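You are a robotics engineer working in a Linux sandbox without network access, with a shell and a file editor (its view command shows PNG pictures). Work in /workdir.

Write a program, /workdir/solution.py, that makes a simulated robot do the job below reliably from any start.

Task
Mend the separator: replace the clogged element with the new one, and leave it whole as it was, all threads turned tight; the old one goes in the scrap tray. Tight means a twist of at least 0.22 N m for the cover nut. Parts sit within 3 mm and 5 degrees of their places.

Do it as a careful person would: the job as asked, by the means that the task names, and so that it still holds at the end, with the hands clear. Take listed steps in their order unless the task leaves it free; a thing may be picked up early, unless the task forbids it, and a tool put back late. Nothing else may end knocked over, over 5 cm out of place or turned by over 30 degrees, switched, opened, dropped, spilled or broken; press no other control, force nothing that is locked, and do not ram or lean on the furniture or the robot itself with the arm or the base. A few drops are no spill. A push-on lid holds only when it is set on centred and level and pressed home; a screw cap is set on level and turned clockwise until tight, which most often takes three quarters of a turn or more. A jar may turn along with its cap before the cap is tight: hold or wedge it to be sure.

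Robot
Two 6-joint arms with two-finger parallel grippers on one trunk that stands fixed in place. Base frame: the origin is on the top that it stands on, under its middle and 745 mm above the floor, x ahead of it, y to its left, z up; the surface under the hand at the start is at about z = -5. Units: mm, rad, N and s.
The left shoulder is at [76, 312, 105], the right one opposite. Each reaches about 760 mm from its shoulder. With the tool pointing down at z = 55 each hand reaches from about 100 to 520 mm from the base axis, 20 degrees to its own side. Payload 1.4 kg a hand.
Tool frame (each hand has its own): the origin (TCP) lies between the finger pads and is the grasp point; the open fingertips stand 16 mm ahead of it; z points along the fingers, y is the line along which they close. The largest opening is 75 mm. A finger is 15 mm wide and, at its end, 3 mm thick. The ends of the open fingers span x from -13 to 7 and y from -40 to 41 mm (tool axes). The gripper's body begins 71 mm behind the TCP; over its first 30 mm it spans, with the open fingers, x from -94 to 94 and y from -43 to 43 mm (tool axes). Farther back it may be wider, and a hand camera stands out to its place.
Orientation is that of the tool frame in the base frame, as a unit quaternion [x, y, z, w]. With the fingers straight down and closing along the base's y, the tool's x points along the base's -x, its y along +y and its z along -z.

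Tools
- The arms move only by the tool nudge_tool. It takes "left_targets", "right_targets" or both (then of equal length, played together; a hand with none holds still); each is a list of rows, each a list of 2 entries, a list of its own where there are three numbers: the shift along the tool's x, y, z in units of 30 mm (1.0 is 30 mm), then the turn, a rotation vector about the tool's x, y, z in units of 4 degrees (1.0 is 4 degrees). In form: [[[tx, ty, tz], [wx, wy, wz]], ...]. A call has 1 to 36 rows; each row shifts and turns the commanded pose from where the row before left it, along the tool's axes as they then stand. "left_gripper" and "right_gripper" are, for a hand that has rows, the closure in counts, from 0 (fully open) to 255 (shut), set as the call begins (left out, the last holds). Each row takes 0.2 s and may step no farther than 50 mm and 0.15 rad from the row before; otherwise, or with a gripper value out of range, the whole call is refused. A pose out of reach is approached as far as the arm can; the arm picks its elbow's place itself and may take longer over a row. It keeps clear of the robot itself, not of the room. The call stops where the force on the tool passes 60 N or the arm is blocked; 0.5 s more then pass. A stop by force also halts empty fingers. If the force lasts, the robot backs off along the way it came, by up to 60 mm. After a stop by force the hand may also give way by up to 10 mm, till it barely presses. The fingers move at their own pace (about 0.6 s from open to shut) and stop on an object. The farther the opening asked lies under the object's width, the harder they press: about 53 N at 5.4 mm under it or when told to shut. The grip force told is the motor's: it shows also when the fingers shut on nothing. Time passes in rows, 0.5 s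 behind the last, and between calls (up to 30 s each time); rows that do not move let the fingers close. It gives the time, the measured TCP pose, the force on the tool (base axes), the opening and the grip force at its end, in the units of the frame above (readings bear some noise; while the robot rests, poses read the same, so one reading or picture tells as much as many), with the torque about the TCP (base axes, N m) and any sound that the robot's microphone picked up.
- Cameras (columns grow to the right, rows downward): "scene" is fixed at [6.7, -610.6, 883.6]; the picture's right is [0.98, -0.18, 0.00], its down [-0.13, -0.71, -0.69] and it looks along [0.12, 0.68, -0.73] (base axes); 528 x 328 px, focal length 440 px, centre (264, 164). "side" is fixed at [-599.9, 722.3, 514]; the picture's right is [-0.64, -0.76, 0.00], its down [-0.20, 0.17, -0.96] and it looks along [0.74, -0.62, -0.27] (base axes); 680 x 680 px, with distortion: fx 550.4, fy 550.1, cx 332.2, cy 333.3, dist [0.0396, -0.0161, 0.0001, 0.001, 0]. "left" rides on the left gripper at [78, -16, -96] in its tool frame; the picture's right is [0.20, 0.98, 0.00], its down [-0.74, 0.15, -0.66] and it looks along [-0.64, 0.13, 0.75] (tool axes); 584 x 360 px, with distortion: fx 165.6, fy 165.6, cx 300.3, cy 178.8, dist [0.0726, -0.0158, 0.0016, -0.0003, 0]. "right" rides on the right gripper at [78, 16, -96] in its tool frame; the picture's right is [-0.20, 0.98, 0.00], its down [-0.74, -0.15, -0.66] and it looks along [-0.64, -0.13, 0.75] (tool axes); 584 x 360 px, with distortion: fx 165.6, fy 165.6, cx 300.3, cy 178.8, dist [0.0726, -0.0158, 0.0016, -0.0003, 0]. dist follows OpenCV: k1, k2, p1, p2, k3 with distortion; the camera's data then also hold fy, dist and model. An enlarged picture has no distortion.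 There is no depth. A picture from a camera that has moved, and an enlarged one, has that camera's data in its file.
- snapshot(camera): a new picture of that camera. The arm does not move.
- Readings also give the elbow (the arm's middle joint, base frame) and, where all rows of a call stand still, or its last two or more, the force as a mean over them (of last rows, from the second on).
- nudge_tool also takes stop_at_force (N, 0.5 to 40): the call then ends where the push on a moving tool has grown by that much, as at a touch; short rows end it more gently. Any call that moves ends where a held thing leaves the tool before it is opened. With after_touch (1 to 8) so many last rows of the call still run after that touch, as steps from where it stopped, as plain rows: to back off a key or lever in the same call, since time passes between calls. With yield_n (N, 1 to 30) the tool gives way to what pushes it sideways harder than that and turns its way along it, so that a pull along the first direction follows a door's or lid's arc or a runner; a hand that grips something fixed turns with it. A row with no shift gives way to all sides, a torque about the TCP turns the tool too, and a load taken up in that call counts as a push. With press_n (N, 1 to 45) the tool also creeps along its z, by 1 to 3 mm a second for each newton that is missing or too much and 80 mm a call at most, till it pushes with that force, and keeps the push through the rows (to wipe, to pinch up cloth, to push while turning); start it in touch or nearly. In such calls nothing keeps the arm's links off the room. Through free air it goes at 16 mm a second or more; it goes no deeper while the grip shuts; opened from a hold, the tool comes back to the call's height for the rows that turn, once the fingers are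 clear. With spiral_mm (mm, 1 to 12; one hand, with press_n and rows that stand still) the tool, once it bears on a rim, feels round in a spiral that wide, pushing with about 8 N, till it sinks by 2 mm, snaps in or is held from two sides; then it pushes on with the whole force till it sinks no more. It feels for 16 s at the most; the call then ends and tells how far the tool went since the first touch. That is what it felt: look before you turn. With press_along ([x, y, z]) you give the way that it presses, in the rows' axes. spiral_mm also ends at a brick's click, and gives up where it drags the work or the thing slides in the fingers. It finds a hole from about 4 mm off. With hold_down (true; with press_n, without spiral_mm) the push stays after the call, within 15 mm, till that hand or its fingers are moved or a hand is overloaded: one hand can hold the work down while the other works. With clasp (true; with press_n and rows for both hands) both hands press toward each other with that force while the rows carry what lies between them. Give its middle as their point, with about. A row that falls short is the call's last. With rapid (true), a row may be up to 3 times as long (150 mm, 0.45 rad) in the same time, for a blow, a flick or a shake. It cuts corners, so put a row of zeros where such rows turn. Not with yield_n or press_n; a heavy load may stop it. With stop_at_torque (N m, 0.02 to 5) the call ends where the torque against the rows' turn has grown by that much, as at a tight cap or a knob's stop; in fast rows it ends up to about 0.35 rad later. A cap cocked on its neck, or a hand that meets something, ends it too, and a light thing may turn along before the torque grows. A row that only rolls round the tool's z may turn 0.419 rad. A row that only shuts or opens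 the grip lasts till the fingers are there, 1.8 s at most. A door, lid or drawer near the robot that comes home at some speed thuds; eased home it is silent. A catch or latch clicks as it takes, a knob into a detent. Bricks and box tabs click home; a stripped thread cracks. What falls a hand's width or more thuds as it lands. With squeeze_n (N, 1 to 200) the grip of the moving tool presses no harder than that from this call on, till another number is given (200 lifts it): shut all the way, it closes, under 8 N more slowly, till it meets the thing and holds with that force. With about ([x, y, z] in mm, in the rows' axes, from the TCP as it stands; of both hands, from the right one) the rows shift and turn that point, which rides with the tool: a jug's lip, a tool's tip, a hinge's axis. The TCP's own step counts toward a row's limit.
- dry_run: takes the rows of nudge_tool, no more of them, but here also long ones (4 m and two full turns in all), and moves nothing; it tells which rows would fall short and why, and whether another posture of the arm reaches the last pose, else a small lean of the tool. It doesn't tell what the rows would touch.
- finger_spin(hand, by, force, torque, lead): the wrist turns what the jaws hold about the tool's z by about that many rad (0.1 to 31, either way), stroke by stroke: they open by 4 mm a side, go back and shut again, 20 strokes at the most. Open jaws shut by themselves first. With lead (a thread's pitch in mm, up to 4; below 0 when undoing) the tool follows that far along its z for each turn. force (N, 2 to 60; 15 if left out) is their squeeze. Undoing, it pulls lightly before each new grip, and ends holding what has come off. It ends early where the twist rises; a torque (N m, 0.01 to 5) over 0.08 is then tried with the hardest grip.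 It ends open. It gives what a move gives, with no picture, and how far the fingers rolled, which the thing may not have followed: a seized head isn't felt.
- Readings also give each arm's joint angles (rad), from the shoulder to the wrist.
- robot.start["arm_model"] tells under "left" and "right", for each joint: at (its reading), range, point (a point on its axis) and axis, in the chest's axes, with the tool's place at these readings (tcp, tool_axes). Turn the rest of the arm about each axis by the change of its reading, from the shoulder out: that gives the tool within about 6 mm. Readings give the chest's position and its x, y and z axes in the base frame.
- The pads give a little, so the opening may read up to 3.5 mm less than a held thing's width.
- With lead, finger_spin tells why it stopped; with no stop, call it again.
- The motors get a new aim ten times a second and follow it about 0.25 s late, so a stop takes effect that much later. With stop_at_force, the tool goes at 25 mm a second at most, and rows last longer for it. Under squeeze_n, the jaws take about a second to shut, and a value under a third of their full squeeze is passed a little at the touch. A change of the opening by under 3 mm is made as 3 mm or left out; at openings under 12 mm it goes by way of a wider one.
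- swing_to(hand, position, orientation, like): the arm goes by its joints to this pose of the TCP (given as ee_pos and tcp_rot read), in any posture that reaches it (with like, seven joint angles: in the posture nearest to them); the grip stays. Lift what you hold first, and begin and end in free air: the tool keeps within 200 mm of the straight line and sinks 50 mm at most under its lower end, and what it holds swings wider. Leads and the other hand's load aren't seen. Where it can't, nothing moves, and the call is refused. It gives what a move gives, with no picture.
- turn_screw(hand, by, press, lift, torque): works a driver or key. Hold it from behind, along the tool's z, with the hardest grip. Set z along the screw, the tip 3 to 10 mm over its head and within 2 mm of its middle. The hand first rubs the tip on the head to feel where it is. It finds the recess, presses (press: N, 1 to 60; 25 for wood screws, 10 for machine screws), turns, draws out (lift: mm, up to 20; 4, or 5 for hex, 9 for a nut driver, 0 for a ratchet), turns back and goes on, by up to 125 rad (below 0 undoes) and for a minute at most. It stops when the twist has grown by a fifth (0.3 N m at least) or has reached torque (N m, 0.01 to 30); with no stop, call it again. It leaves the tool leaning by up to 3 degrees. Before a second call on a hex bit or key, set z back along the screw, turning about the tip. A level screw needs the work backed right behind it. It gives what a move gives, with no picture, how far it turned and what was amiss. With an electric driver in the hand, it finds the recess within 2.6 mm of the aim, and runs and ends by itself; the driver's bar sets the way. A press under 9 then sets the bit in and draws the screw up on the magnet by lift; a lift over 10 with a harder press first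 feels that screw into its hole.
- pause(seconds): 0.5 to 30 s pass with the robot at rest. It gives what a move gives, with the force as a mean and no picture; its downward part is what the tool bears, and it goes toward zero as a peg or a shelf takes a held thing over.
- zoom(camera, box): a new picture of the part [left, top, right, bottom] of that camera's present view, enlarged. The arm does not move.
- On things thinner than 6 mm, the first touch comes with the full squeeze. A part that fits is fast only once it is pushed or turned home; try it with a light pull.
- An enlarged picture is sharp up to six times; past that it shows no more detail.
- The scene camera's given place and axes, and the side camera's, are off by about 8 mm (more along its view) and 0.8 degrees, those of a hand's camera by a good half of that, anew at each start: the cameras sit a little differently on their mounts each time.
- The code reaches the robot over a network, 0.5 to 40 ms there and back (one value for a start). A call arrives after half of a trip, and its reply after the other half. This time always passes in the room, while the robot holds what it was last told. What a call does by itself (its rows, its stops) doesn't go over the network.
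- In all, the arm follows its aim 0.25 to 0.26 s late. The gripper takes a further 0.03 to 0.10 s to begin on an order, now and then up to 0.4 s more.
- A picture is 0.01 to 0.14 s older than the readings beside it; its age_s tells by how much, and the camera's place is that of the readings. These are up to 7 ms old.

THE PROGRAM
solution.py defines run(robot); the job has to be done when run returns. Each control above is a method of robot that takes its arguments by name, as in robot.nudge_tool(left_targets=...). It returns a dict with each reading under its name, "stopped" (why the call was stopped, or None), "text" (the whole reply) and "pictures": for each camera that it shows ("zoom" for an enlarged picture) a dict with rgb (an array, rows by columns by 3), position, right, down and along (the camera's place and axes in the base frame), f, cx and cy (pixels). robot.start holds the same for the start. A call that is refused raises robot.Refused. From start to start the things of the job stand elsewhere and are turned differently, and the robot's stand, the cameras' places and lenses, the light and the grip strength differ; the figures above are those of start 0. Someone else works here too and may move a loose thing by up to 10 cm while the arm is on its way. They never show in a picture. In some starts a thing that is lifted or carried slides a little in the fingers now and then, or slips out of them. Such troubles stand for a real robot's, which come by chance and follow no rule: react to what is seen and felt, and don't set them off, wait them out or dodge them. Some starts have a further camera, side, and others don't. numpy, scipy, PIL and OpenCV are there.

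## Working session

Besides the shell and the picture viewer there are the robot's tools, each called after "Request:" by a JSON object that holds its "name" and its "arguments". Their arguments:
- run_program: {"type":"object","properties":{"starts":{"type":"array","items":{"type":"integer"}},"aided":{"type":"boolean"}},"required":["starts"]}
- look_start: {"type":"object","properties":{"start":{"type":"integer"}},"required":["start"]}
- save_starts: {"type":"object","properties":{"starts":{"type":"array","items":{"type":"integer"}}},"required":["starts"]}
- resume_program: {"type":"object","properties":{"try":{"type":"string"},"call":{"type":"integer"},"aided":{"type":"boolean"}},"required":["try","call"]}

Start 0 reads:
clock: 0.0
left_ee_pos: [300.9, 527.5, 118.1]
left_tcp_rot: [-0.003, 1.0, 0.004, 0.003]
left_wrist_force: [0.0, 0.7, -0.2]
left_ft_torque: [0.03, 0.01, -0.01]
left_gripper_width: 75.0
left_grasp_force: 0.0
left_joint angles: [-0.674, 0.347, 0.0, 1.442, 1.342, 1.574, -0.668]
left_elbow: [146.0, 368.0, 353.0]
right_ee_pos: [398.4, -296.9, 116.0]
right_tcp_rot: [0.001, 1.0, 0.003, -0.016]
right_wrist_force: [-0.3, -0.5, -0.1]
right_ft_torque: [-0.01, 0.0, 0.02]
right_gripper_width: 75.0
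right_grasp_force: 0.1
right_joint angles: [0.005, 0.464, 0.0, 1.293, 1.415, 1.566, 0.009]
right_elbow: [197.9, -299.0, 341.1]
chest position: [-0.0, -0.0, 105.1]
chest axes: [[1.0, 0.0, 0.0], [0.0, 1.0, 0.0], [0.0, 0.0, 1.0]]
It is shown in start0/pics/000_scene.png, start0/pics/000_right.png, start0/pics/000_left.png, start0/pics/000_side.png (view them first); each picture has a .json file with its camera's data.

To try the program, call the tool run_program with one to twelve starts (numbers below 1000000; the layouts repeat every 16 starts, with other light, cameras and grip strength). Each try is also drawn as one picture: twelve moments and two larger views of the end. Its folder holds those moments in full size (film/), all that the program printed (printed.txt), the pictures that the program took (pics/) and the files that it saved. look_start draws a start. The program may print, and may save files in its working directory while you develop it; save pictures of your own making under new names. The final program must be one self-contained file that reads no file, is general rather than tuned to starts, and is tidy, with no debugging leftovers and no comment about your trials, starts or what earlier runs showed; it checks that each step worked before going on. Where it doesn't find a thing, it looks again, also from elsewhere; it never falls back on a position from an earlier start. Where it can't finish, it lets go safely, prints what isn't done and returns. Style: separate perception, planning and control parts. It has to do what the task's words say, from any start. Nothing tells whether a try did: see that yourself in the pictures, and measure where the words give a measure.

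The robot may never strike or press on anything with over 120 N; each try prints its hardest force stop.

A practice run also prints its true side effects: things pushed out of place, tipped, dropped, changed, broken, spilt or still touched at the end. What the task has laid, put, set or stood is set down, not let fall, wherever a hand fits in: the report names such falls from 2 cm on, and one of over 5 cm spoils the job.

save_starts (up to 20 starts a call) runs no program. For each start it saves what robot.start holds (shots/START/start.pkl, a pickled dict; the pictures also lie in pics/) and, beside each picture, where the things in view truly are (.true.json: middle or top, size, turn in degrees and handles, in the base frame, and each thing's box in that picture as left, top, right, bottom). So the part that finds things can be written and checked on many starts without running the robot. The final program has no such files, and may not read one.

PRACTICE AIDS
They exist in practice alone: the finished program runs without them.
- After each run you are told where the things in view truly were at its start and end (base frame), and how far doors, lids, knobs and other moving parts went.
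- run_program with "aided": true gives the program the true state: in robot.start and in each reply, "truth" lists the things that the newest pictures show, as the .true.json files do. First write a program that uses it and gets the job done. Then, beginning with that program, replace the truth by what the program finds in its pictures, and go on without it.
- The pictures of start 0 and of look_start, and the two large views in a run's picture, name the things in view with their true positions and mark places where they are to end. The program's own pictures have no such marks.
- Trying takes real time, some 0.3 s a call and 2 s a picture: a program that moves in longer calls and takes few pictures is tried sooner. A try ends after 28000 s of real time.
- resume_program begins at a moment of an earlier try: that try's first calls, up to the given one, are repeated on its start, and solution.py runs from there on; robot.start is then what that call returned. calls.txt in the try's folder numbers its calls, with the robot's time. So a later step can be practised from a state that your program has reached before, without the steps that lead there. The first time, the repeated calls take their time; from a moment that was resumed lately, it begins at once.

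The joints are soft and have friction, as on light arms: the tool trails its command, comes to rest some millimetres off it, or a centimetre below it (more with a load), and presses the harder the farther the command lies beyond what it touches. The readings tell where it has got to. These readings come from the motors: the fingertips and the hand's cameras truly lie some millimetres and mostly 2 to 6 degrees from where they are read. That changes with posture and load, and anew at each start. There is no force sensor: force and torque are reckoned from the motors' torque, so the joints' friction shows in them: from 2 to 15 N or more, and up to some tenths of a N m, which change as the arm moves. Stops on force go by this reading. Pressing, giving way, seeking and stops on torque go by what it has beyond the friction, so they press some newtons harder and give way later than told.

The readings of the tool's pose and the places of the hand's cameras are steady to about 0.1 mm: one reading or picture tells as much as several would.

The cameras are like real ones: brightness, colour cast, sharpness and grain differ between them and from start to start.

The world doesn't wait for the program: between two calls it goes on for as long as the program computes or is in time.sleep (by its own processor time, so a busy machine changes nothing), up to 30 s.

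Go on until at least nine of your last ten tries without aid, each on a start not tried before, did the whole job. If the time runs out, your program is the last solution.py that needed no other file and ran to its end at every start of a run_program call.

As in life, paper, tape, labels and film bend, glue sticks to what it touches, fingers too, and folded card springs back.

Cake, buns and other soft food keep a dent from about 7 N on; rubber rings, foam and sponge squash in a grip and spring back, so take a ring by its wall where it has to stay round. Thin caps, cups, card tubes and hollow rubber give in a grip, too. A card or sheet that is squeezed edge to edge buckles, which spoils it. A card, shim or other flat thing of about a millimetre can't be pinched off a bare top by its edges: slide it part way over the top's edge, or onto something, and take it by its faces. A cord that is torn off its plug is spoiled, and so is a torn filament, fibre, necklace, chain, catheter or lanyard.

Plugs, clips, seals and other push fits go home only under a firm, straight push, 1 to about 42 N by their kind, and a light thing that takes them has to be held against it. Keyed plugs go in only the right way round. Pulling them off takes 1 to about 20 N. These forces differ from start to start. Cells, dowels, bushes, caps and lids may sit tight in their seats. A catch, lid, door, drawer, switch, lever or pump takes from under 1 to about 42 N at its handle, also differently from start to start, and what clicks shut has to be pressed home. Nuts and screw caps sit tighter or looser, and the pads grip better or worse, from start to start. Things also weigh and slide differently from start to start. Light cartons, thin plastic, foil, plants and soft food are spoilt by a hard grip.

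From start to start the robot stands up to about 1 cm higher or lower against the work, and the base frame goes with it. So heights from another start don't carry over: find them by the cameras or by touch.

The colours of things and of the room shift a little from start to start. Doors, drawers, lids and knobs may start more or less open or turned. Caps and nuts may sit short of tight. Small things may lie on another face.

```bash
cd /workdir; ls -laR . | head -50; cat start0/pics/*.json
```

```text
.:
total 16
drwxr-xr-x  4 agent agent 4096 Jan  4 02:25 .
drwxr-xr-x 22 root  root  4096 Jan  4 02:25 ..
drwxr-xr-x  2 agent agent 4096 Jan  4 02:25 pics
drwxr-xr-x  3 agent agent 4096 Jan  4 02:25 start0

./pics:
total 8
drwxr-xr-x 2 agent agent 4096 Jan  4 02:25 .
drwxr-xr-x 4 agent agent 4096 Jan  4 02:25 ..

./start0:
total 12
drwxr-xr-x 3 agent agent 4096 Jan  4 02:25 .
drwxr-xr-x 4 agent agent 4096 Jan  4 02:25 ..
drwxr-xr-x 2 agent agent 4096 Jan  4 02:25 pics

./start0/pics:
total 1500
drwxr-xr-x 2 agent agent   4096 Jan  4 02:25 .
drwxr-xr-x 3 agent agent   4096 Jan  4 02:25 ..
-rw-r--r-- 1 agent agent    272 Jan  1  1970 000_left.json
-rw-r--r-- 1 agent agent 241935 Jan  1  1970 000_left.png
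-rw-r--r-- 1 agent agent    277 Jan  1  1970 000_right.json
-rw-r--r-- 1 agent agent 284694 Jan  1  1970 000_right.png
-rw-r--r-- 1 agent agent    193 Jan  1  1970 000_scene.json
-rw-r--r-- 1 agent agent 290545 Jan  1  1970 000_scene.png
-rw-r--r-- 1 agent agent    273 Jan  1  1970 000_side.json
-rw-r--r-- 1 agent agent 685063 Jan  1  1970 000_side.png
{"position": [222.6, 510.8, 215.0], "right": [-0.2083, 0.9781, 0.0082], "down": [0.735, 0.151, 0.6611], "along": [0.6453, 0.1438, -0.7503], "f": 165.6, "cx": 300.3, "cy": 178.8, "fy": 165.6, "dist": [0.0726, -0.0158, 0.0016, -0.0003, 0], "model": "radial", "age_s": 0.039}{"position": [323.1, -280.9, 214.1], "right": [0.2042, 0.9789, -0.0017], "down": [0.7595, -0.1574, 0.6312], "along": [0.6176, -0.1302, -0.7756], "f": 165.6, "cx": 300.3, "cy": 178.8, "fy": 165.6, "dist": [0.0726, -0.0158, 0.0016, -0.0003, 0], "model": "radial", "age_s": 0.027}{"position": [6.7, -610.6, 883.6], "right": [0.9836, -0.1804, 0.0], "down": [-0.1311, -0.715, -0.6868], "along": [0.1239, 0.6755, -0.7269], "f": 440.1, "cx": 264.0, "cy": 164.0, "age_s": 0.043}{"position": [-599.9, 722.3, 514.0], "right": [-0.6448, -0.7643, 0.0], "down": [-0.2039, 0.172, -0.9638], "along": [0.7366, -0.6215, -0.2668], "f": 550.4, "cx": 332.2, "cy": 333.3, "fy": 550.1, "dist": [0.0396, -0.0161, 0.0001, 0.001, 0], "model": "radial", "age_s": 0.037}
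```

View /workdir/start0/pics/000_scene.png

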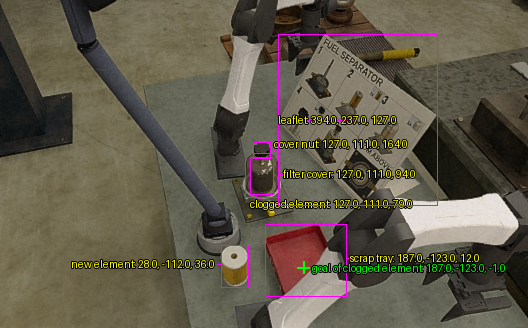

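View /workdir/start0/pics/000_right.png

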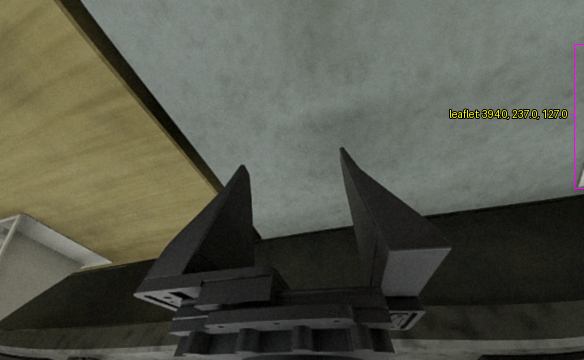

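View /workdir/start0/pics/000_left.png

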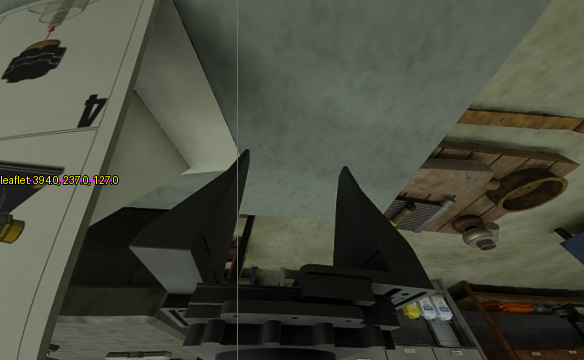

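View /workdir/start0/pics/000_side.png

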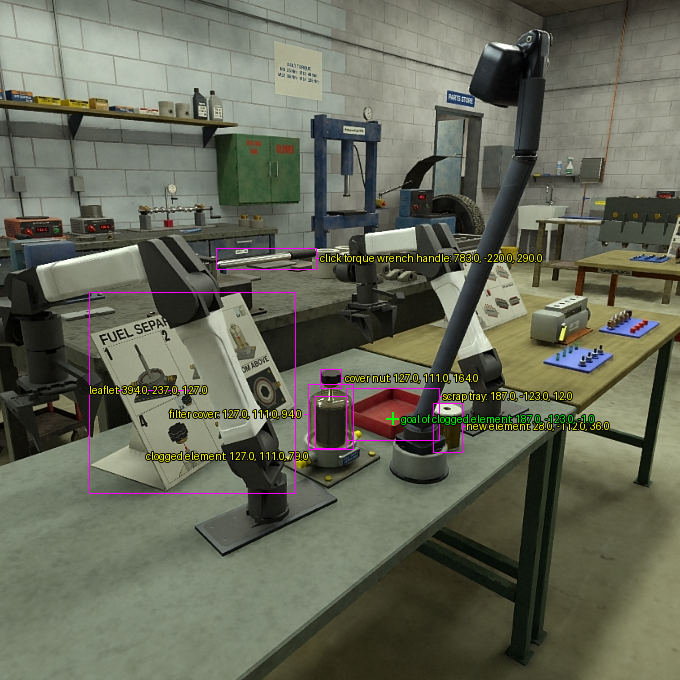

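Request:
{"name": "save_starts", "arguments": {"starts": [0,1,2,3,4,5,6,7,8,9,10,11,12,13,14,15]}}

```text
shots/0: start.pkl, pics/000_scene.true.json, pics/000_right.true.json, pics/000_left.true.json, pics/000_side.true.json
shots/1: start.pkl, pics/000_scene.true.json, pics/000_right.true.json, pics/000_left.true.json, pics/000_side.true.json
shots/2: start.pkl, pics/000_scene.true.json, pics/000_right.true.json, pics/000_left.true.json, pics/000_side.true.json
shots/3: start.pkl, pics/000_scene.true.json, pics/000_right.true.json, pics/000_left.true.json, pics/000_side.true.json
shots/4: start.pkl, pics/000_scene.true.json, pics/000_right.true.json, pics/000_left.true.json, pics/000_side.true.json
shots/5: start.pkl, pics/000_scene.true.json, pics/000_right.true.json, pics/000_left.true.json, pics/000_side.true.json
shots/6: start.pkl, pics/000_scene.true.json, pics/000_right.true.json, pics/000_left.true.json, pics/000_side.true.json
shots/7: start.pkl, pics/000_scene.true.json, pics/000_right.true.json, pics/000_left.true.json, pics/000_side.true.json
shots/8: start.pkl, pics/000_scene.true.json, pics/000_right.true.json, pics/000_left.true.json, pics/000_side.true.json
shots/9: start.pkl, pics/000_scene.true.json, pics/000_right.true.json, pics/000_left.true.json, pics/000_side.true.json
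shots/10: start.pkl, pics/000_scene.true.json, pics/000_right.true.json, pics/000_left.true.json, pics/000_side.true.json
shots/11: start.pkl, pics/000_scene.true.json, pics/000_right.true.json, pics/000_left.true.json, pics/000_side.true.json
shots/12: start.pkl, pics/000_scene.true.json, pics/000_right.true.json, pics/000_left.true.json, pics/000_side.true.json
shots/13: start.pkl, pics/000_scene.true.json, pics/000_right.true.json, pics/000_left.true.json, pics/000_side.true.json
shots/14: start.pkl, pics/000_scene.true.json, pics/000_right.true.json, pics/000_left.true.json, pics/000_side.true.json
shots/15: start.pkl, pics/000_scene.true.json, pics/000_right.true.json, pics/000_left.true.json, pics/000_side.true.json
```

```bash
cd /workdir; nproc; free -g; python3 -c "import cv2,numpy,scipy,sys;print(cv2.__version__,numpy.__version__,scipy.__version__,sys.version)"; pip list 2>/dev/null
```

```text
2
               total        used        free      shared  buff/cache   available
Mem:               3           0           3           0           0           3
Swap:              0           0           0
4.12.0 2.3.5 1.16.1 3.13.15 (main, Aug  5 2026, 12:25:43) [GCC 15.3.0]
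```

```bash
cd /workdir; ls shots/0 shots/0/pics; cat shots/0/pics/000_scene.true.json; echo; python3 -c "
import pickle,numpy as np
s=pickle.load(open('shots/0/start.pkl','rb'))
for k,v in s.items():
    if k=='pictures':
        for c,p in v.items(): print(c,{a:(b.shape if a=='rgb' else b) for a,b in p.items()})
    else: print(k,repr(v))
"
```

```text
shots/0:
pics
start.pkl

shots/0/pics:
000_left.json
000_left.png
000_left.true.json
000_right.json
000_right.png
000_right.true.json
000_scene.json
000_scene.png
000_scene.true.json
000_side.json
000_side.png
000_side.true.json
{"time_s": 0.0, "things": [{"name": "new element", "centre": [28.0, -112.0, 36.0], "size": [58.0, 57.0, 82.0], "yaw": 161.0, "tilt": 0, "foot_top_z": [-5.0, 77.0], "box": [221, 245, 248, 287]}, {"name": "filter cover", "centre": [127.0, 111.0, 94.0], "size": [84.0, 84.0, 112.0], "yaw": -83.0, "tilt": 0, "foot_top_z": [38.0, 150.0], "box": [245, 153, 279, 197]}, {"name": "cover nut", "centre": [127.0, 111.0, 164.0], "size": [39.0, 39.0, 24.0], "yaw": -174.0, "tilt": 0, "foot_top_z": [152.0, 176.0], "box": [253, 142, 270, 158]}, {"name": "clogged element", "centre": [127.0, 111.0, 79.0], "size": [58.0, 57.0, 82.0], "yaw": -83.0, "tilt": 0, "foot_top_z": [38.0, 120.0], "box": [250, 157, 273, 194]}, {"name": "scrap", "top": [187.0, -123.0, -1.0], "size": [174.0, 134.0], "yaw": -83.0}, {"name": "scrap tray", "centre": [187.0, -123.0, 12.0], "size": [180.0, 140.0, 35.0], "yaw": -83.0, "tilt": 0, "foot_top_z": [-5.0, 30.0], "box": [265, 224, 346, 296]}, {"name": "leaflet", "centre": [394.0, 237.0, 127.0], "size": [420.0, 193.0, 265.0], "yaw": -68.0, "tilt": 0, "foot_top_z": [-5.0, 260.0], "box": [278, 34, 437, 205]}, {"name": "click torque wrench handle", "centre": [783.0, -220.0, 290.0], "handles": [[798.0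, -333.0, 290.0]], "moves": "turns", "axis": [0.0, 0.0, 1.0], "pivot": [757.0, -11.0, 290.0], "now": -0.0, "shut_open": [0.0, 8.0]}]}
stopped None
text 'clock: 0.0\nleft_ee_pos: [300.9, 527.5, 118.1]\nleft_tcp_rot: [-0.003, 1.0, 0.004, 0.003]\nleft_wrist_force: [0.0, 0.7, -0.2]\nleft_ft_torque: [0.03, 0.01, -0.01]\nleft_gripper_width: 75.0\nleft_grasp_force: 0.0\nleft_joint angles: [-0.674, 0.347, 0.0, 1.442, 1.342, 1.574, -0.668]\nleft_elbow: [146.0, 368.0, 353.0]\nright_ee_pos: [398.4, -296.9, 116.0]\nright_tcp_rot: [0.001, 1.0, 0.003, -0.016]\nright_wrist_force: [-0.3, -0.5, -0.1]\nright_ft_torque: [-0.01, 0.0, 0.02]\nright_gripper_width: 75.0\nright_grasp_force: 0.1\nright_joint angles: [0.005, 0.464, 0.0, 1.293, 1.415, 1.566, 0.009]\nright_elbow: [197.9, -299.0, 341.1]\nchest position: [-0.0, -0.0, 105.1]\nchest axes: [[1.0, 0.0, 0.0], [0.0, 1.0, 0.0], [0.0, 0.0, 1.0]]'
clock 0.0
left_ee_pos [300.9, 527.5, 118.1]
left_tcp_rot [-0.003, 1.0, 0.004, 0.003]
left_wrist_force [0.0, 0.7, -0.2]
left_ft_torque [0.03, 0.01, -0.01]
left_gripper_width 75.0
left_grasp_force 0.0
left_joint angles [-0.674, 0.347, 0.0, 1.442, 1.342, 1.574, -0.668]
left_elbow [146.0, 368.0, 353.0]
right_ee_pos [398.4, -296.9, 116.0]
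right_tcp_rot [0.001, 1.0, 0.003, -0.016]
right_wrist_force [-0.3, -0.5, -0.1]
right_ft_torque [-0.01, 0.0, 0.02]
right_gripper_width 75.0
right_grasp_force 0.1
right_joint angles [0.005, 0.464, 0.0, 1.293, 1.415, 1.566, 0.009]
right_elbow [197.9, -299.0, 341.1]
chest position [-0.0, -0.0, 105.1]
chest axes [[1.0, 0.0, 0.0], [0.0, 1.0, 0.0], [0.0, 0.0, 1.0]]
scene {'position': array([   6.7, -610.6,  883.6]), 'right': array([ 0.9836, -0.1804,  0.    ]), 'down': array([-0.1311, -0.715 , -0.6868]), 'along': array([ 0.1239,  0.6755, -0.7269]), 'f': 440.1, 'cx': 264.0, 'cy': 164.0, 'age_s': 0.043, 'rgb': (328, 528, 3)}
right {'position': array([ 323.1, -280.9,  214.1]), 'right': array([ 0.2042,  0.9789, -0.0017]), 'down': array([ 0.7595, -0.1574,  0.6312]), 'along': array([ 0.6176, -0.1302, -0.7756]), 'f': 165.6, 'cx': 300.3, 'cy': 178.8, 'fy': 165.6, 'dist': array([ 0.0726, -0.0158,  0.0016, -0.0003,  0.    ]), 'model': 'radial', 'age_s': 0.027, 'rgb': (360, 584, 3)}
left {'position': array([222.6, 510.8, 215. ]), 'right': array([-0.2083,  0.9781,  0.0082]), 'down': array([0.735 , 0.151 , 0.6611]), 'along': array([ 0.6453,  0.1438, -0.7503]), 'f': 165.6, 'cx': 300.3, 'cy': 178.8, 'fy': 165.6, 'dist': array([ 0.0726, -0.0158,  0.0016, -0.0003,  0.    ]), 'model': 'radial', 'age_s': 0.039, 'rgb': (360, 584, 3)}
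side {'position': array([-599.9,  722.3,  514. ]), 'right': array([-0.6448, -0.7643,  0.    ]), 'down': array([-0.2039,  0.172 , -0.9638]), 'along': array([ 0.7366, -0.6215, -0.2668]), 'f': 550.4, 'cx': 332.2, 'cy': 333.3, 'fy': 550.1, 'dist': array([ 0.0396, -0.0161,  0.0001,  0.001 ,  0.    ]), 'model': 'radial', 'age_s': 0.037, 'rgb': (680, 680, 3)}
arm_model {'left': {'at': [-0.673, 0.3475, 0.0, 1.44199, 1.34181, 1.57446, -0.66811], 'range': [[-2.58309, 3.01942], [-1.53589, 2.05949], [0.0, 0.0], [0.03491, 3.05433], [-1.53589, 1.53589], [0.03491, 3.10669], [-2.05949, 2.05949]], 'point': [[60.0, 300.0, -40.9], [75.7, 312.4, 0.0], [75.7, 312.4, 0.0], [145.9, 368.5, 248.3], [343.1, 525.7, 253.7], [374.6, 550.8, 180.1], [343.9, 526.5, 144.4]], 'axis': [[0.0, 0.0, -1.0], [-0.6234, 0.7819, 0.0], [0.0, 0.0, 0.0], [-0.6234, 0.7819, 0.0], [-0.6234, 0.7819, 0.0], [0.7819, 0.6233, 0.0103], [-0.0057, -0.0093, 0.9999]], 'slides': [False, False, False, False, False, False, False], 'tcp': [300.7, 527.5, 13.1], 'tool_axes': [[-1.0, -0.0049, -0.0058], [-0.0049, 0.9999, 0.0093], [0.0057, 0.0093, -0.9999]]}, 'right': {'at': [0.00593, 0.46338, 0.0, 1.29329, 1.41633, 1.56521, 0.00803], 'range': [[-2.58309, 3.01942], [-1.53589, 2.05949], [0.0, 0.0], [0.03491, 3.05433], [-1.53589, 1.53589], [0.03491, 3.10669], [-2.05949, 2.05949]], 'point': [[60.0, -300.0, -40.9], [80.0, -299.9, 0.0], [80.0, -299.9, 0.0], [198.0, -299.2, 236.2], [449.9, -297.7, 249.9], [487.0, -297.5, 174.7], [446.5, -297.5, 140.6]], 'axis': [[0.0, 0.0, 1.0], [-0.0059, 1.0, 0.0], [0.0, 0.0, 0.0], [-0.0059, 1.0, 0.0], [-0.0059, 1.0, 0.0], [-0.9995, -0.0059, 0.0313], [-0.0314, 0.0054, -0.9995]], 'slides': [False, False, False, False, False, False, False], 'tcp': [398.4, -296.7, 11.1], 'tool_axes': [[-0.9995, 0.0022, 0.0314],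 [0.0023, 1.0, 0.0053], [-0.0314, 0.0054, -0.9995]]}}
```

```bash
cd /workdir; python3 -c "
import pickle,numpy as np,json
from PIL import Image
ims=[]
for i in range(16):
    s=pickle.load(open(f'shots/{i}/start.pkl','rb'))
    t=json.load(open(f'shots/{i}/pics/000_scene.true.json'))
    print(i,list(s['pictures']),s['left_ee_pos'],s['right_ee_pos'])
    for c in ['scene','side']:
        if c in s['pictures']:
            p=s['pictures'][c]; print('  ',c,p['rgb'].shape,p['position'],p['along'],p['f'])
    print('  ',t)
" | cut -c1-1200 | head -80
```

```text
0 ['scene', 'right', 'left', 'side'] [300.9, 527.5, 118.1] [398.4, -296.9, 116.0]
   scene (328, 528, 3) [   6.7 -610.6  883.6] [ 0.1239  0.6755 -0.7269] 440.1
   side (680, 680, 3) [-599.9  722.3  514. ] [ 0.7366 -0.6215 -0.2668] 550.4
   {'time_s': 0.0, 'things': [{'name': 'new element', 'centre': [28.0, -112.0, 36.0], 'size': [58.0, 57.0, 82.0], 'yaw': 161.0, 'tilt': 0, 'foot_top_z': [-5.0, 77.0], 'box': [221, 245, 248, 287]}, {'name': 'filter cover', 'centre': [127.0, 111.0, 94.0], 'size': [84.0, 84.0, 112.0], 'yaw': -83.0, 'tilt': 0, 'foot_top_z': [38.0, 150.0], 'box': [245, 153, 279, 197]}, {'name': 'cover nut', 'centre': [127.0, 111.0, 164.0], 'size': [39.0, 39.0, 24.0], 'yaw': -174.0, 'tilt': 0, 'foot_top_z': [152.0, 176.0], 'box': [253, 142, 270, 158]}, {'name': 'clogged element', 'centre': [127.0, 111.0, 79.0], 'size': [58.0, 57.0, 82.0], 'yaw': -83.0, 'tilt': 0, 'foot_top_z': [38.0, 120.0], 'box': [250, 157, 273, 194]}, {'name': 'scrap', 'top': [187.0, -123.0, -1.0], 'size': [174.0, 134.0], 'yaw': -83.0}, {'name': 'scrap tray', 'centre': [187.0, -123.0, 12.0], 'size': [180.0, 140.0, 35.0], 'yaw': -83.0, 'tilt': 0, 'foot_top_z': [-5.0, 30.0], 'box': [265, 224, 346, 296]}, {'name': 'leaflet', 'centre': [394.0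, 237.0, 127.0], 'size': [420.0, 193.0, 265.0], 'yaw': -68.0, 'tilt': 0, 'foot_top_z': [-5.0, 260.0], 'box': [278, 34, 437, 205]}, {'name': 'click torque wrench handle', 'centre': [783.0, -220.0, 290.
1 ['scene', 'right', 'left', 'side'] [306.3, 296.3, 127.2] [398.0, -296.0, 117.4]
   scene (328, 528, 3) [-404.7 -592.3  649.6] [ 0.6415  0.6018 -0.4757] 446.9
   side (680, 680, 3) [-388.9  660.1  555.4] [ 0.564  -0.7519 -0.3414] 648.4
   {'time_s': 0.0, 'things': [{'name': 'new element', 'centre': [37.0, -106.0, 33.0], 'size': [58.0, 57.0, 82.0], 'yaw': 125.0, 'tilt': 0, 'foot_top_z': [-8.0, 74.0], 'box': [220, 259, 251, 310]}, {'name': 'filter cover', 'centre': [181.0, 64.0, 91.0], 'size': [84.0, 84.0, 112.0], 'yaw': -90.0, 'tilt': 0, 'foot_top_z': [35.0, 147.0], 'box': [211, 177, 248, 227]}, {'name': 'cover nut', 'centre': [181.0, 64.0, 159.0], 'size': [39.0, 39.0, 24.0], 'yaw': -90.0, 'tilt': 0, 'foot_top_z': [147.0, 171.0], 'box': [220, 164, 238, 181]}, {'name': 'clogged element', 'centre': [181.0, 64.0, 76.0], 'size': [58.0, 57.0, 82.0], 'yaw': -90.0, 'tilt': 0, 'foot_top_z': [35.0, 117.0], 'box': [217, 183, 243, 225]}, {'name': 'scrap', 'top': [212.0, -176.0, -4.0], 'size': [174.0, 134.0], 'yaw': -90.0}, {'name': 'scrap tray', 'centre': [212.0, -176.0, 9.0], 'size': [180.0, 140.0, 35.0], 'yaw': -90.0, 'tilt': 0, 'foot_top_z': [-8.0, 27.0], 'box': [267, 230, 371, 292]}, {'name': 'leaflet', 'centre': [456.0, 87.0, 124.0], 'size': [420.0, 193.0, 265.0], 'yaw': -85.0, 'tilt': 0, 'foot_top_z': [-8.0, 257.0], 'box': [220, 79, 370, 228]}, {'name': 'click torque wrench handle', 'centre': [793.0, -343.0, 287.0], 'h
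2 ['scene', 'right', 'left', 'side'] [398.1, 295.9, 113.2] [398.6, -296.1, 118.6]
   scene (328, 528, 3) [-656.5  -42.3 1159.9] [ 0.6801 -0.1192 -0.7234] 450.6
   side (680, 680, 3) [-1311.5  -282.2   913.5] [ 0.9155  0.0465 -0.3996] 917.7
   {'time_s': 0.0, 'things': [{'name': 'new element', 'centre': [186.0, -398.0, 35.0], 'size': [58.0, 57.0, 82.0], 'yaw': 110.0, 'tilt': 0, 'foot_top_z': [-6.0, 76.0], 'box': [323, 185, 343, 215]}, {'name': 'filter cover', 'centre': [236.0, -196.0, 93.0], 'size': [84.0, 84.0, 112.0], 'yaw': -47.0, 'tilt': 0, 'foot_top_z': [37.0, 149.0], 'box': [254, 170, 281, 205]}, {'name': 'cover nut', 'centre': [236.0, -196.0, 162.0], 'size': [39.0, 39.0, 24.0], 'yaw': 144.0, 'tilt': 0, 'foot_top_z': [150.0, 174.0], 'box': [261, 162, 274, 176]}, {'name': 'clogged element', 'centre': [236.0, -196.0, 78.0], 'size': [58.0, 57.0, 82.0], 'yaw': -47.0, 'tilt': 0, 'foot_top_z': [37.0, 119.0], 'box': [259, 174, 277, 203]}, {'name': 'scrap', 'top': [422.0, -350.0, -2.0], 'size': [174.0, 134.0], 'yaw': -47.0}, {'name': 'scrap tray', 'centre': [422.0, -350.0, 12.0], 'size': [180.0, 140.0, 35.0], 'yaw': -47.0, 'tilt': 0, 'foot_top_z': [-6.0, 29.0], 'box': [272, 139, 330, 180]}, {'name': 'leaflet', 'centre': [335.0, 66.0, 127.0], 'size': [420.0, 193.0, 265.0], 'yaw': -39.0, 'tilt': 0, 'foot_top_z': [-6.0, 259.0], 'box': [112, 91, 243, 249]}, {'name': 'steel spacer bar', 'centre': [800.0, 430.0, 160.0], 'size
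3 ['scene', 'right', 'left', 'side'] [306.8, 296.5, 121.5] [396.3, -296.1, 120.2]
   scene (328, 528, 3) [-471.1 -677.4 1067.1] [ 0.523   0.5202 -0.6751] 450.6
   side (680, 680, 3) [ -759.1 -1201.1   849.9] [ 0.588   0.7127 -0.3825] 917.7
   {'time_s': 0.0, 'things': [{'name': 'new element', 'centre': [51.0, -136.0, 35.0], 'size': [58.0, 57.0, 82.0], 'yaw': 173.0, 'tilt': 0, 'foot_top_z': [-6.0, 76.0], 'box': [248, 233, 270, 268]}, {'name': 'filter cover', 'centre': [191.0, 119.0, 93.0], 'size': [84.0, 84.0, 112.0], 'yaw': -94.0, 'tilt': 0, 'foot_top_z': [37.0, 149.0], 'box': [220, 152, 247, 187]}, {'name': 'cover nut', 'centre': [191.0, 119.0, 161.0], 'size': [39.0, 39.0, 24.0], 'yaw': -94.0, 'tilt': 0, 'foot_top_z': [149.0, 173.0], 'box': [226, 143, 239, 156]}, {'name': 'clogged element', 'centre': [191.0, 119.0, 78.0], 'size': [58.0, 57.0, 82.0], 'yaw': -94.0, 'tilt': 0, 'foot_top_z': [37.0, 119.0], 'box': [224, 155, 243, 185]}, {'name': 'scrap', 'top': [204.0, -122.0, -2.0], 'size': [174.0, 134.0], 'yaw': -94.0}, {'name': 'leaflet', 'centre': [433.0, 275.0, 127.0], 'size': [420.0, 193.0, 265.0], 'yaw': -94.0, 'tilt': 0, 'foot_top_z': [-6.0, 260.0], 'box': [201, 62, 313, 174]}, {'name': 'scrap tray', 'centre': [204.0, -122.0, 12.0], 'size': [180.0, 140.0, 35.0], 'yaw': -94.0, 'tilt': 0, 'foot_top_z': [-6.0, 29.0], 'box': [257, 192, 320, 255]}, {'name': 'click torque wrench handle', 'centre': [772.0, -332.0, 289.0
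4 ['scene', 'right', 'left', 'side'] [397.6, 296.2, 130.1] [398.1, -295.8, 119.1]
   scene (328, 528, 3) [-184.1 -430.8  920.1] [ 0.3591  0.5217 -0.7739] 450.6
   side (680, 680, 3) [ -957.9 -1119.3   654. ] [ 0.7107  0.6543 -0.2586] 917.7
   {'time_s': 0.0, 'things': [{'name': 'new element', 'centre': [63.0, -80.0, 38.0], 'size': [58.0, 57.0, 82.0], 'yaw': -96.0, 'tilt': 0, 'foot_top_z': [-3.0, 79.0], 'box': [245, 253, 274, 296]}, {'name': 'filter cover', 'centre': [182.0, 98.0, 96.0], 'size': [84.0, 84.0, 112.0], 'yaw': -94.0, 'tilt': 0, 'foot_top_z': [40.0, 152.0], 'box': [239, 158, 276, 204]}, {'name': 'cover nut', 'centre': [182.0, 98.0, 165.0], 'size': [39.0, 39.0, 24.0], 'yaw': -171.0, 'tilt': 0, 'foot_top_z': [153.0, 177.0], 'box': [248, 147, 267, 166]}, {'name': 'clogged element', 'centre': [182.0, 98.0, 81.0], 'size': [58.0, 57.0, 82.0], 'yaw': -94.0, 'tilt': 0, 'foot_top_z': [40.0, 122.0], 'box': [245, 163, 271, 201]}, {'name': 'scrap', 'top': [193.0, -143.0, 1.0], 'size': [174.0, 134.0], 'yaw': -94.0}, {'name': 'leaflet', 'centre': [489.0, 79.0, 129.0], 'size': [420.0, 193.0, 265.0], 'yaw': -89.0, 'tilt': 0, 'foot_top_z': [-3.0, 262.0], 'box': [281, 24, 467, 224]}, {'name': 'scrap tray', 'centre': [193.0, -143.0, 14.0], 'size': [180.0, 140.0, 35.0], 'yaw': -94.0, 'tilt': 0, 'foot_top_z': [-3.0, 32.0], 'box': [278, 223, 373, 322]}, {'name': 'click torque wrench handle', 'centre': [758.0, -358.0, 292.0], 'h
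5 ['scene', 'right', 'left', 'side'] [241.6, 463.6, 121.3] [398.2, -296.1, 124.3]
   scene (328, 528, 3) [-166.1 -503.1  928.8] [ 0.3222  0.5445 -0.7744] 450.6
   side (680, 680, 3) [ -509.3 -1006.4   604.2] [ 0.5646  0.7679 -0.3026] 917.7
   {'time_s': 0.0, 'things': [{'name': 'new element', 'centre': [63.0, -151.0, 41.0], 'size': [58.0, 57.0, 82.0], 'yaw': -11.0, 'tilt': 0, 'foot_top_z': [0.0, 82.0], 'box': [255, 264, 284, 307]}, {'name': 'filter cover', 'centre': [178.0, 53.0, 99.0], 'size': [84.0, 84.0, 112.0], 'yaw': -86.0, 'tilt': 0, 'foot_top_z': [43.0, 155.0], 'box': [249, 160, 286, 207]}, {'name': 'cover nut', 'centre': [178.0, 53.0, 168.0], 'size': [39.0, 39.0, 24.0], 'yaw': 97.0, 'tilt': 0, 'foot_top_z': [156.0, 180.0], 'box': [259, 151, 277, 169]}, {'name': 'clogged element', 'centre': [178.0, 53.0, 84.0], 'size': [58.0, 57.0, 82.0], 'yaw': -86.0, 'tilt': 0, 'foot_top_z': [43.0, 125.0], 'box': [255, 166, 280, 204]}, {'name': 'scrap', 'top': [223.0, -185.0, 4.0], 'size': [174.0, 134.0], 'yaw': -86.0}, {'name': 'scrap tray', 'centre': [223.0, -185.0, 17.0], 'size': [180.0, 140.0, 35.0], 'yaw': -86.0, 'tilt': 0, 'foot_top_z': [0.0, 35.0], 'box': [291, 222, 390, 299]}, {'name': 'leaflet', 'centre': [391.0, 144.0, 133.0], 'size': [420.0, 193.0, 265.0], 'yaw': -87.0, 'tilt': 0, 'foot_top_z': [0.0, 265.0], 'box': [247, 22, 410, 218]}, {'name': 'click torque wrench handle', 'centre': [813.0, -318.0, 295.0], 'hand
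6 ['scene', 'right', 'left', 'side'] [380.7, 407.1, 130.0] [397.6, -295.8, 125.0]
   scene (328, 528, 3) [-540.4  394.1  764.5] [ 0.7391 -0.4084 -0.5357] 450.6
   side (680, 680, 3) [1004.4  -32.5  525.7] [-0.9389 -0.0171 -0.3439] 765.4
   {'time_s': 0.0, 'things': [{'name': 'new element', 'centre': [63.0, -140.0, 37.0], 'size': [58.0, 57.0, 82.0], 'yaw': 92.0, 'tilt': 0, 'foot_top_z': [-4.0, 78.0], 'box': [328, 223, 356, 265]}, {'name': 'filter cover', 'centre': [142.0, 41.0, 95.0], 'size': [84.0, 84.0, 112.0], 'yaw': -79.0, 'tilt': 0, 'foot_top_z': [39.0, 151.0], 'box': [238, 209, 276, 260]}, {'name': 'cover nut', 'centre': [142.0, 41.0, 164.0], 'size': [39.0, 39.0, 24.0], 'yaw': 17.0, 'tilt': 0, 'foot_top_z': [152.0, 176.0], 'box': [247, 195, 266, 213]}, {'name': 'clogged element', 'centre': [142.0, 41.0, 80.0], 'size': [58.0, 57.0, 82.0], 'yaw': -79.0, 'tilt': 0, 'foot_top_z': [39.0, 121.0], 'box': [244, 213, 270, 257]}, {'name': 'scrap', 'top': [217.0, -189.0, 0.0], 'size': [174.0, 134.0], 'yaw': -79.0}, {'name': 'scrap tray', 'centre': [217.0, -189.0, 14.0], 'size': [180.0, 140.0, 35.0], 'yaw': -79.0, 'tilt': 0, 'foot_top_z': [-4.0, 31.0], 'box': [280, 182, 362, 238]}, {'name': 'leaflet', 'centre': [388.0, 128.0, 129.0], 'size': [420.0, 193.0, 265.0], 'yaw': -73.0, 'tilt': 0, 'foot_top_z': [-4.0, 262.0], 'box': [95, 95, 266, 261]}]}
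7 ['scene', 'right', 'left', 'side'] [306.3, 296.0, 125.8] [398.4, -296.6, 118.2]
   scene (328, 528, 3) [-447.4 -474.9  688.2] [ 0.7054  0.4774 -0.5239] 426.2
   side (680, 680, 3) [ 526.  -746.7  371.7] [-0.5264  0.8179 -0.2321] 745.5
   {'time_s': 0.0, 'things': [{'name': 'new element', 'centre': [49.0, -132.0, 39.0], 'size': [58.0, 57.0, 82.0], 'yaw': -135.0, 'tilt': 0, 'foot_top_z': [-2.0, 80.0], 'box': [247, 249, 276, 298]}, {'name': 'filter cover', 'centre': [198.0, 85.0, 97.0], 'size': [84.0, 84.0, 112.0], 'yaw': -95.0, 'tilt': 0, 'foot_top_z': [41.0, 153.0], 'box': [203, 160, 239, 208]}, {'name': 'cover nut', 'centre': [198.0, 85.0, 168.0], 'size': [39.0, 39.0, 24.0], 'yaw': -155.0, 'tilt': 0, 'foot_top_z': [156.0, 180.0], 'box': [210, 146, 228, 162]}, {'name': 'clogged element', 'centre': [198.0, 85.0, 82.0], 'size': [58.0, 57.0, 82.0], 'yaw': -95.0, 'tilt': 0, 'foot_top_z': [41.0, 123.0], 'box': [208, 165, 234, 206]}, {'name': 'scrap', 'top': [206.0, -156.0, 2.0], 'size': [174.0, 134.0], 'yaw': -95.0}, {'name': 'leaflet', 'centre': [434.0, 96.0, 131.0], 'size': [420.0, 193.0, 265.0], 'yaw': -93.0, 'tilt': 0, 'foot_top_z': [-2.0, 263.0], 'box': [196, 62, 354, 212]}, {'name': 'scrap tray', 'centre': [206.0, -156.0, 16.0], 'size': [180.0, 140.0, 35.0], 'yaw': -95.0, 'tilt': 0, 'foot_top_z': [-2.0, 33.0], 'box': [261, 207, 345, 280]}, {'name': 'click torque wrench handle', 'centre': [767.0, -380.0, 293.0], 
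8 ['scene', 'right', 'left', 'side'] [304.5, 296.2, 138.9] [398.1, -296.4, 121.8]
   scene (328, 528, 3) [  39.  -687.4  850.6] [ 0.07    0.6632 -0.7452] 407.3
   side (680, 680, 3) [ -403.7 -1113.3   635.3] [ 0.4548  0.8213 -0.3445] 917.7
   {'time_s': 0.0, 'things': [{'name': 'new element', 'centre': [46.0, -148.0, 37.0], 'size': [58.0, 57.0, 82.0], 'yaw': 124.0, 'tilt': 0, 'foot_top_z': [-4.0, 78.0], 'box': [230, 210, 255, 249]}, {'name': 'filter cover', 'centre': [178.0, -41.0, 95.0], 'size': [84.0, 84.0, 112.0], 'yaw': -78.0, 'tilt': 0, 'foot_top_z': [39.0, 151.0], 'box': [274, 157, 308, 201]}, {'name': 'cover nut', 'centre': [178.0, -41.0, 165.0], 'size': [39.0, 39.0, 24.0], 'yaw': 56.0, 'tilt': 0, 'foot_top_z': [153.0, 177.0], 'box': [284, 146, 301, 163]}, {'name': 'clogged element', 'centre': [178.0, -41.0, 80.0], 'size': [58.0, 57.0, 82.0], 'yaw': -78.0, 'tilt': 0, 'foot_top_z': [39.0, 121.0], 'box': [279, 161, 303, 198]}, {'name': 'scrap', 'top': [255.0, -270.0, 0.0], 'size': [174.0, 134.0], 'yaw': -78.0}, {'name': 'scrap tray', 'centre': [255.0, -270.0, 14.0], 'size': [180.0, 140.0, 35.0], 'yaw': -78.0, 'tilt': 0, 'foot_top_z': [-4.0, 31.0], 'box': [300, 228, 386, 318]}, {'name': 'leaflet', 'centre': [452.0, 132.0, 129.0], 'size': [420.0, 193.0, 265.0], 'yaw': -70.0, 'tilt': 0, 'foot_top_z': [-4.0, 261.0], 'box': [307, 31, 468, 206]}]}
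9 ['scene', 'right', 'left', 'side'] [375.9, 407.8, 110.3] [397.9, -296.9, 118.5]
   scene (328, 528, 3) [-720.6  439.2 1107.9] [ 0.6788 -0.3208 -0.6606] 450.6
   side (680, 680, 3) [ -525.2 -1443.2   778.2] [ 0.4312  0.8357 -0.3402] 917.7
   {'time_s': 0.0, 'things': [{'name': 'new element', 'centre': [57.0, -117.0, 37.0], 'size': [58.0, 57.0, 82.0], 'yaw': 80.0, 'tilt': 0, 'foot_top_z': [-4.0, 78.0], 'box': [314, 214, 335, 244]}, {'name': 'filter cover', 'centre': [180.0, 40.0, 95.0], 'size': [84.0, 84.0, 112.0], 'yaw': -81.0, 'tilt': 0, 'foot_top_z': [39.0, 151.0], 'box': [249, 191, 276, 225]}, {'name': 'cover nut', 'centre': [180.0, 40.0, 164.0], 'size': [39.0, 39.0, 24.0], 'yaw': -85.0, 'tilt': 0, 'foot_top_z': [152.0, 176.0], 'box': [256, 182, 269, 195]}, {'name': 'clogged element', 'centre': [180.0, 40.0, 80.0], 'size': [58.0, 57.0, 82.0], 'yaw': -81.0, 'tilt': 0, 'foot_top_z': [39.0, 121.0], 'box': [253, 194, 272, 224]}, {'name': 'scrap', 'top': [248.0, -192.0, 0.0], 'size': [174.0, 134.0], 'yaw': -81.0}, {'name': 'scrap tray', 'centre': [248.0, -192.0, 13.0], 'size': [180.0, 140.0, 35.0], 'yaw': -81.0, 'tilt': 0, 'foot_top_z': [-4.0, 31.0], 'box': [283, 166, 346, 213]}, {'name': 'leaflet', 'centre': [446.0, 131.0, 128.0], 'size': [420.0, 193.0, 265.0], 'yaw': -68.0, 'tilt': 0, 'foot_top_z': [-4.0, 261.0], 'box': [146, 93, 268, 222]}]}
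10 ['scene', 'right', 'left', 'side'] [238.2, 460.7, 126.7] [397.7, -295.7, 117.2]
   scene (328, 528, 3) [ -27.8 -647.6  851.1] [ 0.1986  0.7161 -0.6691] 447.9
   side (680, 680, 3) [-338.6  895.3  404.6] [ 0.5076 -0.8328 -0.2207] 645.9
   {'time_s': 0.0, 'things': [{'name': 'new element', 'centre': [68.0, -134.0, 39.0], 'size': [58.0, 57.0, 82.0], 'yaw': -18.0, 'tilt': 0, 'foot_top_z': [-2.0, 80.0], 'box': [229, 262, 258, 308]}, {'name': 'filter cover', 'centre': [145.0, 131.0, 97.0], 'size': [84.0, 84.0, 112.0], 'yaw': -82.0, 'tilt': 0, 'foot_top_z': [41.0, 153.0], 'box': [231, 156, 265, 202]}, {'name': 'cover nut', 'centre': [145.0, 131.0, 165.0], 'size': [39.0, 39.0, 24.0], 'yaw': -82.0, 'tilt': 0, 'foot_top_z': [153.0, 177.0], 'box': [239, 145, 256, 161]}, {'name': 'clogged element', 'centre': [145.0, 131.0, 82.0], 'size': [58.0, 57.0, 82.0], 'yaw': -82.0, 'tilt': 0, 'foot_top_z': [41.0, 123.0], 'box': [236, 160, 260, 199]}, {'name': 'scrap', 'top': [210.0, -103.0, 2.0], 'size': [174.0, 134.0], 'yaw': -82.0}, {'name': 'leaflet', 'centre': [367.0, 373.0, 130.0], 'size': [420.0, 193.0, 265.0], 'yaw': -76.0, 'tilt': 0, 'foot_top_z': [-2.0, 263.0], 'box': [241, 31, 371, 185]}, {'name': 'scrap tray', 'centre': [210.0, -103.0, 15.0], 'size': [180.0, 140.0, 35.0], 'yaw': -82.0, 'tilt': 0, 'foot_top_z': [-2.0, 33.0], 'box': [259, 224, 323, 298]}]}
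11 ['scene', 'right', 'left', 'side'] [397.2, 295.8, 111.9] [398.8, -296.2, 118.3]
   scene (328, 528, 3) [-154.9  414.9  824.3] [ 0.3232 -0.6517 -0.6862] 450.6
   side (680, 680, 3) [  352.  -1425.1   511.6] [-0.1038  0.964  -0.2447] 917.7
   {'time_s': 0.0, 'things': [{'name': 'new element', 'centre': [239.0, -359.0, 32.0], 'size': [58.0, 57.0, 82.0], 'yaw': 144.0, 'tilt': 0, 'foot_top_z': [-9.0, 73.0], 'box': [247, 137, 270, 174]}, {'name': 'filter cover', 'centre': [204.0, -165.0, 90.0], 'size': [84.0, 84.0, 112.0], 'yaw': -50.0, 'tilt': 0, 'foot_top_z': [34.0, 146.0], 'box': [214, 173, 252, 223]}, {'name': 'cover nut', 'centre': [204.0, -165.0, 158.0], 'size': [39.0, 39.0, 24.0], 'yaw': -50.0, 'tilt': 0, 'foot_top_z': [146.0, 170.0], 'box': [222, 161, 241, 180]}, {'name': 'clogged element', 'centre': [204.0, -165.0, 75.0], 'size': [58.0, 57.0, 82.0], 'yaw': -50.0, 'tilt': 0, 'foot_top_z': [34.0, 116.0], 'box': [220, 177, 247, 219]}, {'name': 'scrap', 'top': [381.0, -330.0, -5.0], 'size': [174.0, 134.0], 'yaw': -50.0}, {'name': 'scrap tray', 'centre': [381.0, -330.0, 9.0], 'size': [180.0, 140.0, 35.0], 'yaw': -50.0, 'tilt': 0, 'foot_top_z': [-9.0, 26.0], 'box': [179, 124, 238, 182]}, {'name': 'leaflet', 'centre': [380.0, 2.0, 124.0], 'size': [420.0, 193.0, 265.0], 'yaw': -54.0, 'tilt': 0, 'foot_top_z': [-9.0, 257.0], 'box': [54, 98, 177, 328]}]}
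12 ['scene', 'right', 'left', 'side'] [398.3, 296.0, 116.3] [398.8, -295.7, 122.5]
   scene (328, 528, 3) [-545.3 -844.7  826.8] [ 0.5651  0.6657 -0.4873] 450.6
   side (680, 680, 3) [-1217.5  -872.7   594.9] [ 0.8398  0.4945 -0.2241] 917.7
   {'time_s': 0.0, 'things': [{'name': 'new element', 'centre': [-1.0, -112.0, 37.0], 'size': [58.0, 57.0, 82.0], 'yaw': 100.0, 'tilt': 0, 'foot_top_z': [-4.0, 78.0], 'box': [229, 239, 252, 278]}, {'name': 'filter cover', 'centre': [196.0, 76.0, 95.0], 'size': [84.0, 84.0, 112.0], 'yaw': -98.0, 'tilt': 0, 'foot_top_z': [39.0, 151.0], 'box': [240, 169, 267, 205]}, {'name': 'cover nut', 'centre': [196.0, 76.0, 166.0], 'size': [39.0, 39.0, 24.0], 'yaw': -120.0, 'tilt': 0, 'foot_top_z': [154.0, 178.0], 'box': [246, 158, 260, 170]}, {'name': 'clogged element', 'centre': [196.0, 76.0, 80.0], 'size': [58.0, 57.0, 82.0], 'yaw': -98.0, 'tilt': 0, 'foot_top_z': [39.0, 121.0], 'box': [244, 173, 263, 205]}, {'name': 'scrap', 'top': [194.0, -166.0, 0.0], 'size': [174.0, 134.0], 'yaw': -98.0}, {'name': 'leaflet', 'centre': [468.0, 61.0, 128.0], 'size': [420.0, 193.0, 265.0], 'yaw': -107.0, 'tilt': 0, 'foot_top_z': [-4.0, 261.0], 'box': [268, 91, 376, 217]}, {'name': 'scrap tray', 'centre': [194.0, -166.0, 13.0], 'size': [180.0, 140.0, 35.0], 'yaw': -98.0, 'tilt': 0, 'foot_top_z': [-4.0, 31.0], 'box': [271, 216, 347, 263]}, {'name': 'click torque wrench handle', 'centre': [746.0, -413.0, 291.0], 
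13 ['scene', 'right', 'left', 'side'] [306.2, 296.5, 127.5] [398.6, -296.0, 118.3]
   scene (328, 528, 3) [-130.7 -638.   867.3] [ 0.2692  0.6363 -0.7229] 450.6
   side (680, 680, 3) [-439.   650.4  380.7] [ 0.6338 -0.7586 -0.1511] 605.8
   {'time_s': 0.0, 'things': [{'name': 'new element', 'centre': [25.0, -95.0, 40.0], 'size': [58.0, 57.0, 82.0], 'yaw': 99.0, 'tilt': 0, 'foot_top_z': [-1.0, 81.0], 'box': [225, 226, 253, 268]}, {'name': 'filter cover', 'centre': [166.0, -26.0, 98.0], 'size': [84.0, 84.0, 112.0], 'yaw': -82.0, 'tilt': 0, 'foot_top_z': [42.0, 154.0], 'box': [267, 169, 304, 217]}, {'name': 'cover nut', 'centre': [166.0, -26.0, 168.0], 'size': [39.0, 39.0, 24.0], 'yaw': -111.0, 'tilt': 0, 'foot_top_z': [156.0, 180.0], 'box': [276, 157, 295, 176]}, {'name': 'clogged element', 'centre': [166.0, -26.0, 83.0], 'size': [58.0, 57.0, 82.0], 'yaw': -82.0, 'tilt': 0, 'foot_top_z': [42.0, 124.0], 'box': [272, 173, 298, 213]}, {'name': 'scrap', 'top': [231.0, -258.0, 3.0], 'size': [174.0, 134.0], 'yaw': -82.0}, {'name': 'scrap tray', 'centre': [231.0, -258.0, 17.0], 'size': [180.0, 140.0, 35.0], 'yaw': -82.0, 'tilt': 0, 'foot_top_z': [-1.0, 34.0], 'box': [309, 250, 413, 328]}, {'name': 'leaflet', 'centre': [428.0, 103.0, 132.0], 'size': [420.0, 193.0, 265.0], 'yaw': -86.0, 'tilt': 0, 'foot_top_z': [-1.0, 265.0], 'box': [285, 26, 446, 197]}]}
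14 ['scene', 'right', 'left', 'side'] [305.5, 296.1, 127.3] [399.0, -296.3, 117.8]
   scene (328, 528, 3) [-376.3 -886.7  902.2] [ 0.4738  0.7068 -0.5253] 450.6
   side (680, 680, 3) [-489.2  730.7  573.4] [ 0.6855 -0.627  -0.37  ] 592.5
   {'time_s': 0.0, 'things': [{'name': 'new element', 'centre': [94.0, -60.0, 35.0], 'size': [58.0, 57.0, 82.0], 'yaw': -64.0, 'tilt': 0, 'foot_top_z': [-6.0, 76.0], 'box': [233, 228, 255, 264]}, {'name': 'filter cover', 'centre': [189.0, 184.0, 93.0], 'size': [84.0, 84.0, 112.0], 'yaw': -88.0, 'tilt': 0, 'foot_top_z': [37.0, 149.0], 'box': [215, 162, 243, 197]}, {'name': 'cover nut', 'centre': [189.0, 184.0, 162.0], 'size': [39.0, 39.0, 24.0], 'yaw': 2.0, 'tilt': 0, 'foot_top_z': [150.0, 174.0], 'box': [221, 153, 234, 165]}, {'name': 'clogged element', 'centre': [189.0, 184.0, 78.0], 'size': [58.0, 57.0, 82.0], 'yaw': -88.0, 'tilt': 0, 'foot_top_z': [37.0, 119.0], 'box': [219, 166, 239, 197]}, {'name': 'scrap', 'top': [227.0, -55.0, -2.0], 'size': [174.0, 134.0], 'yaw': -88.0}, {'name': 'leaflet', 'centre': [428.0, 388.0, 127.0], 'size': [420.0, 193.0, 265.0], 'yaw': -76.0, 'tilt': 0, 'foot_top_z': [-6.0, 260.0], 'box': [203, 83, 316, 185]}, {'name': 'scrap tray', 'centre': [227.0, -55.0, 12.0], 'size': [180.0, 140.0, 35.0], 'yaw': -88.0, 'tilt': 0, 'foot_top_z': [-6.0, 29.0], 'box': [247, 206, 306, 263]}]}
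15 ['scene', 'right', 'left', 'side'] [293.2, 374.6, 122.6] [398.4, -295.9, 118.2]
   scene (328, 528, 3) [-177.7  568.4  885.7] [ 0.329  -0.6065 -0.7238] 450.6
   side (680, 680, 3) [-243.8 -783.5  594.3] [ 0.426   0.7823 -0.4545] 712.3
   {'time_s': 0.0, 'things': [{'name': 'new element', 'centre': [65.0, -135.0, 32.0], 'size': [58.0, 57.0, 82.0], 'yaw': 126.0, 'tilt': 0, 'foot_top_z': [-9.0, 73.0], 'box': [299, 167, 326, 206]}, {'name': 'filter cover', 'centre': [180.0, -66.0, 90.0], 'size': [84.0, 84.0, 112.0], 'yaw': -89.0, 'tilt': 0, 'foot_top_z': [34.0, 146.0], 'box': [240, 153, 276, 199]}, {'name': 'cover nut', 'centre': [180.0, -66.0, 158.0], 'size': [39.0, 39.0, 24.0], 'yaw': -89.0, 'tilt': 0, 'foot_top_z': [146.0, 170.0], 'box': [249, 142, 266, 159]}, {'name': 'clogged element', 'centre': [180.0, -66.0, 75.0], 'size': [58.0, 57.0, 82.0], 'yaw': -89.0, 'tilt': 0, 'foot_top_z': [34.0, 116.0], 'box': [245, 157, 270, 196]}, {'name': 'scrap', 'top': [214.0, -306.0, -5.0], 'size': [174.0, 134.0], 'yaw': -89.0}, {'name': 'scrap tray', 'centre': [214.0, -306.0, 8.0], 'size': [180.0, 140.0, 35.0], 'yaw': -89.0, 'tilt': 0, 'foot_top_z': [-9.0, 26.0], 'box': [253, 103, 320, 163]}, {'name': 'leaflet', 'centre': [383.0, 168.0, 123.0], 'size': [420.0, 193.0, 265.0], 'yaw': -92.0, 'tilt': 0, 'foot_top_z': [-9.0, 256.0], 'box': [33, 89, 218, 328]}, {'name': 'torque wrench head', 'centre': [793.0, -219.0, 286.0], 'moves'
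```

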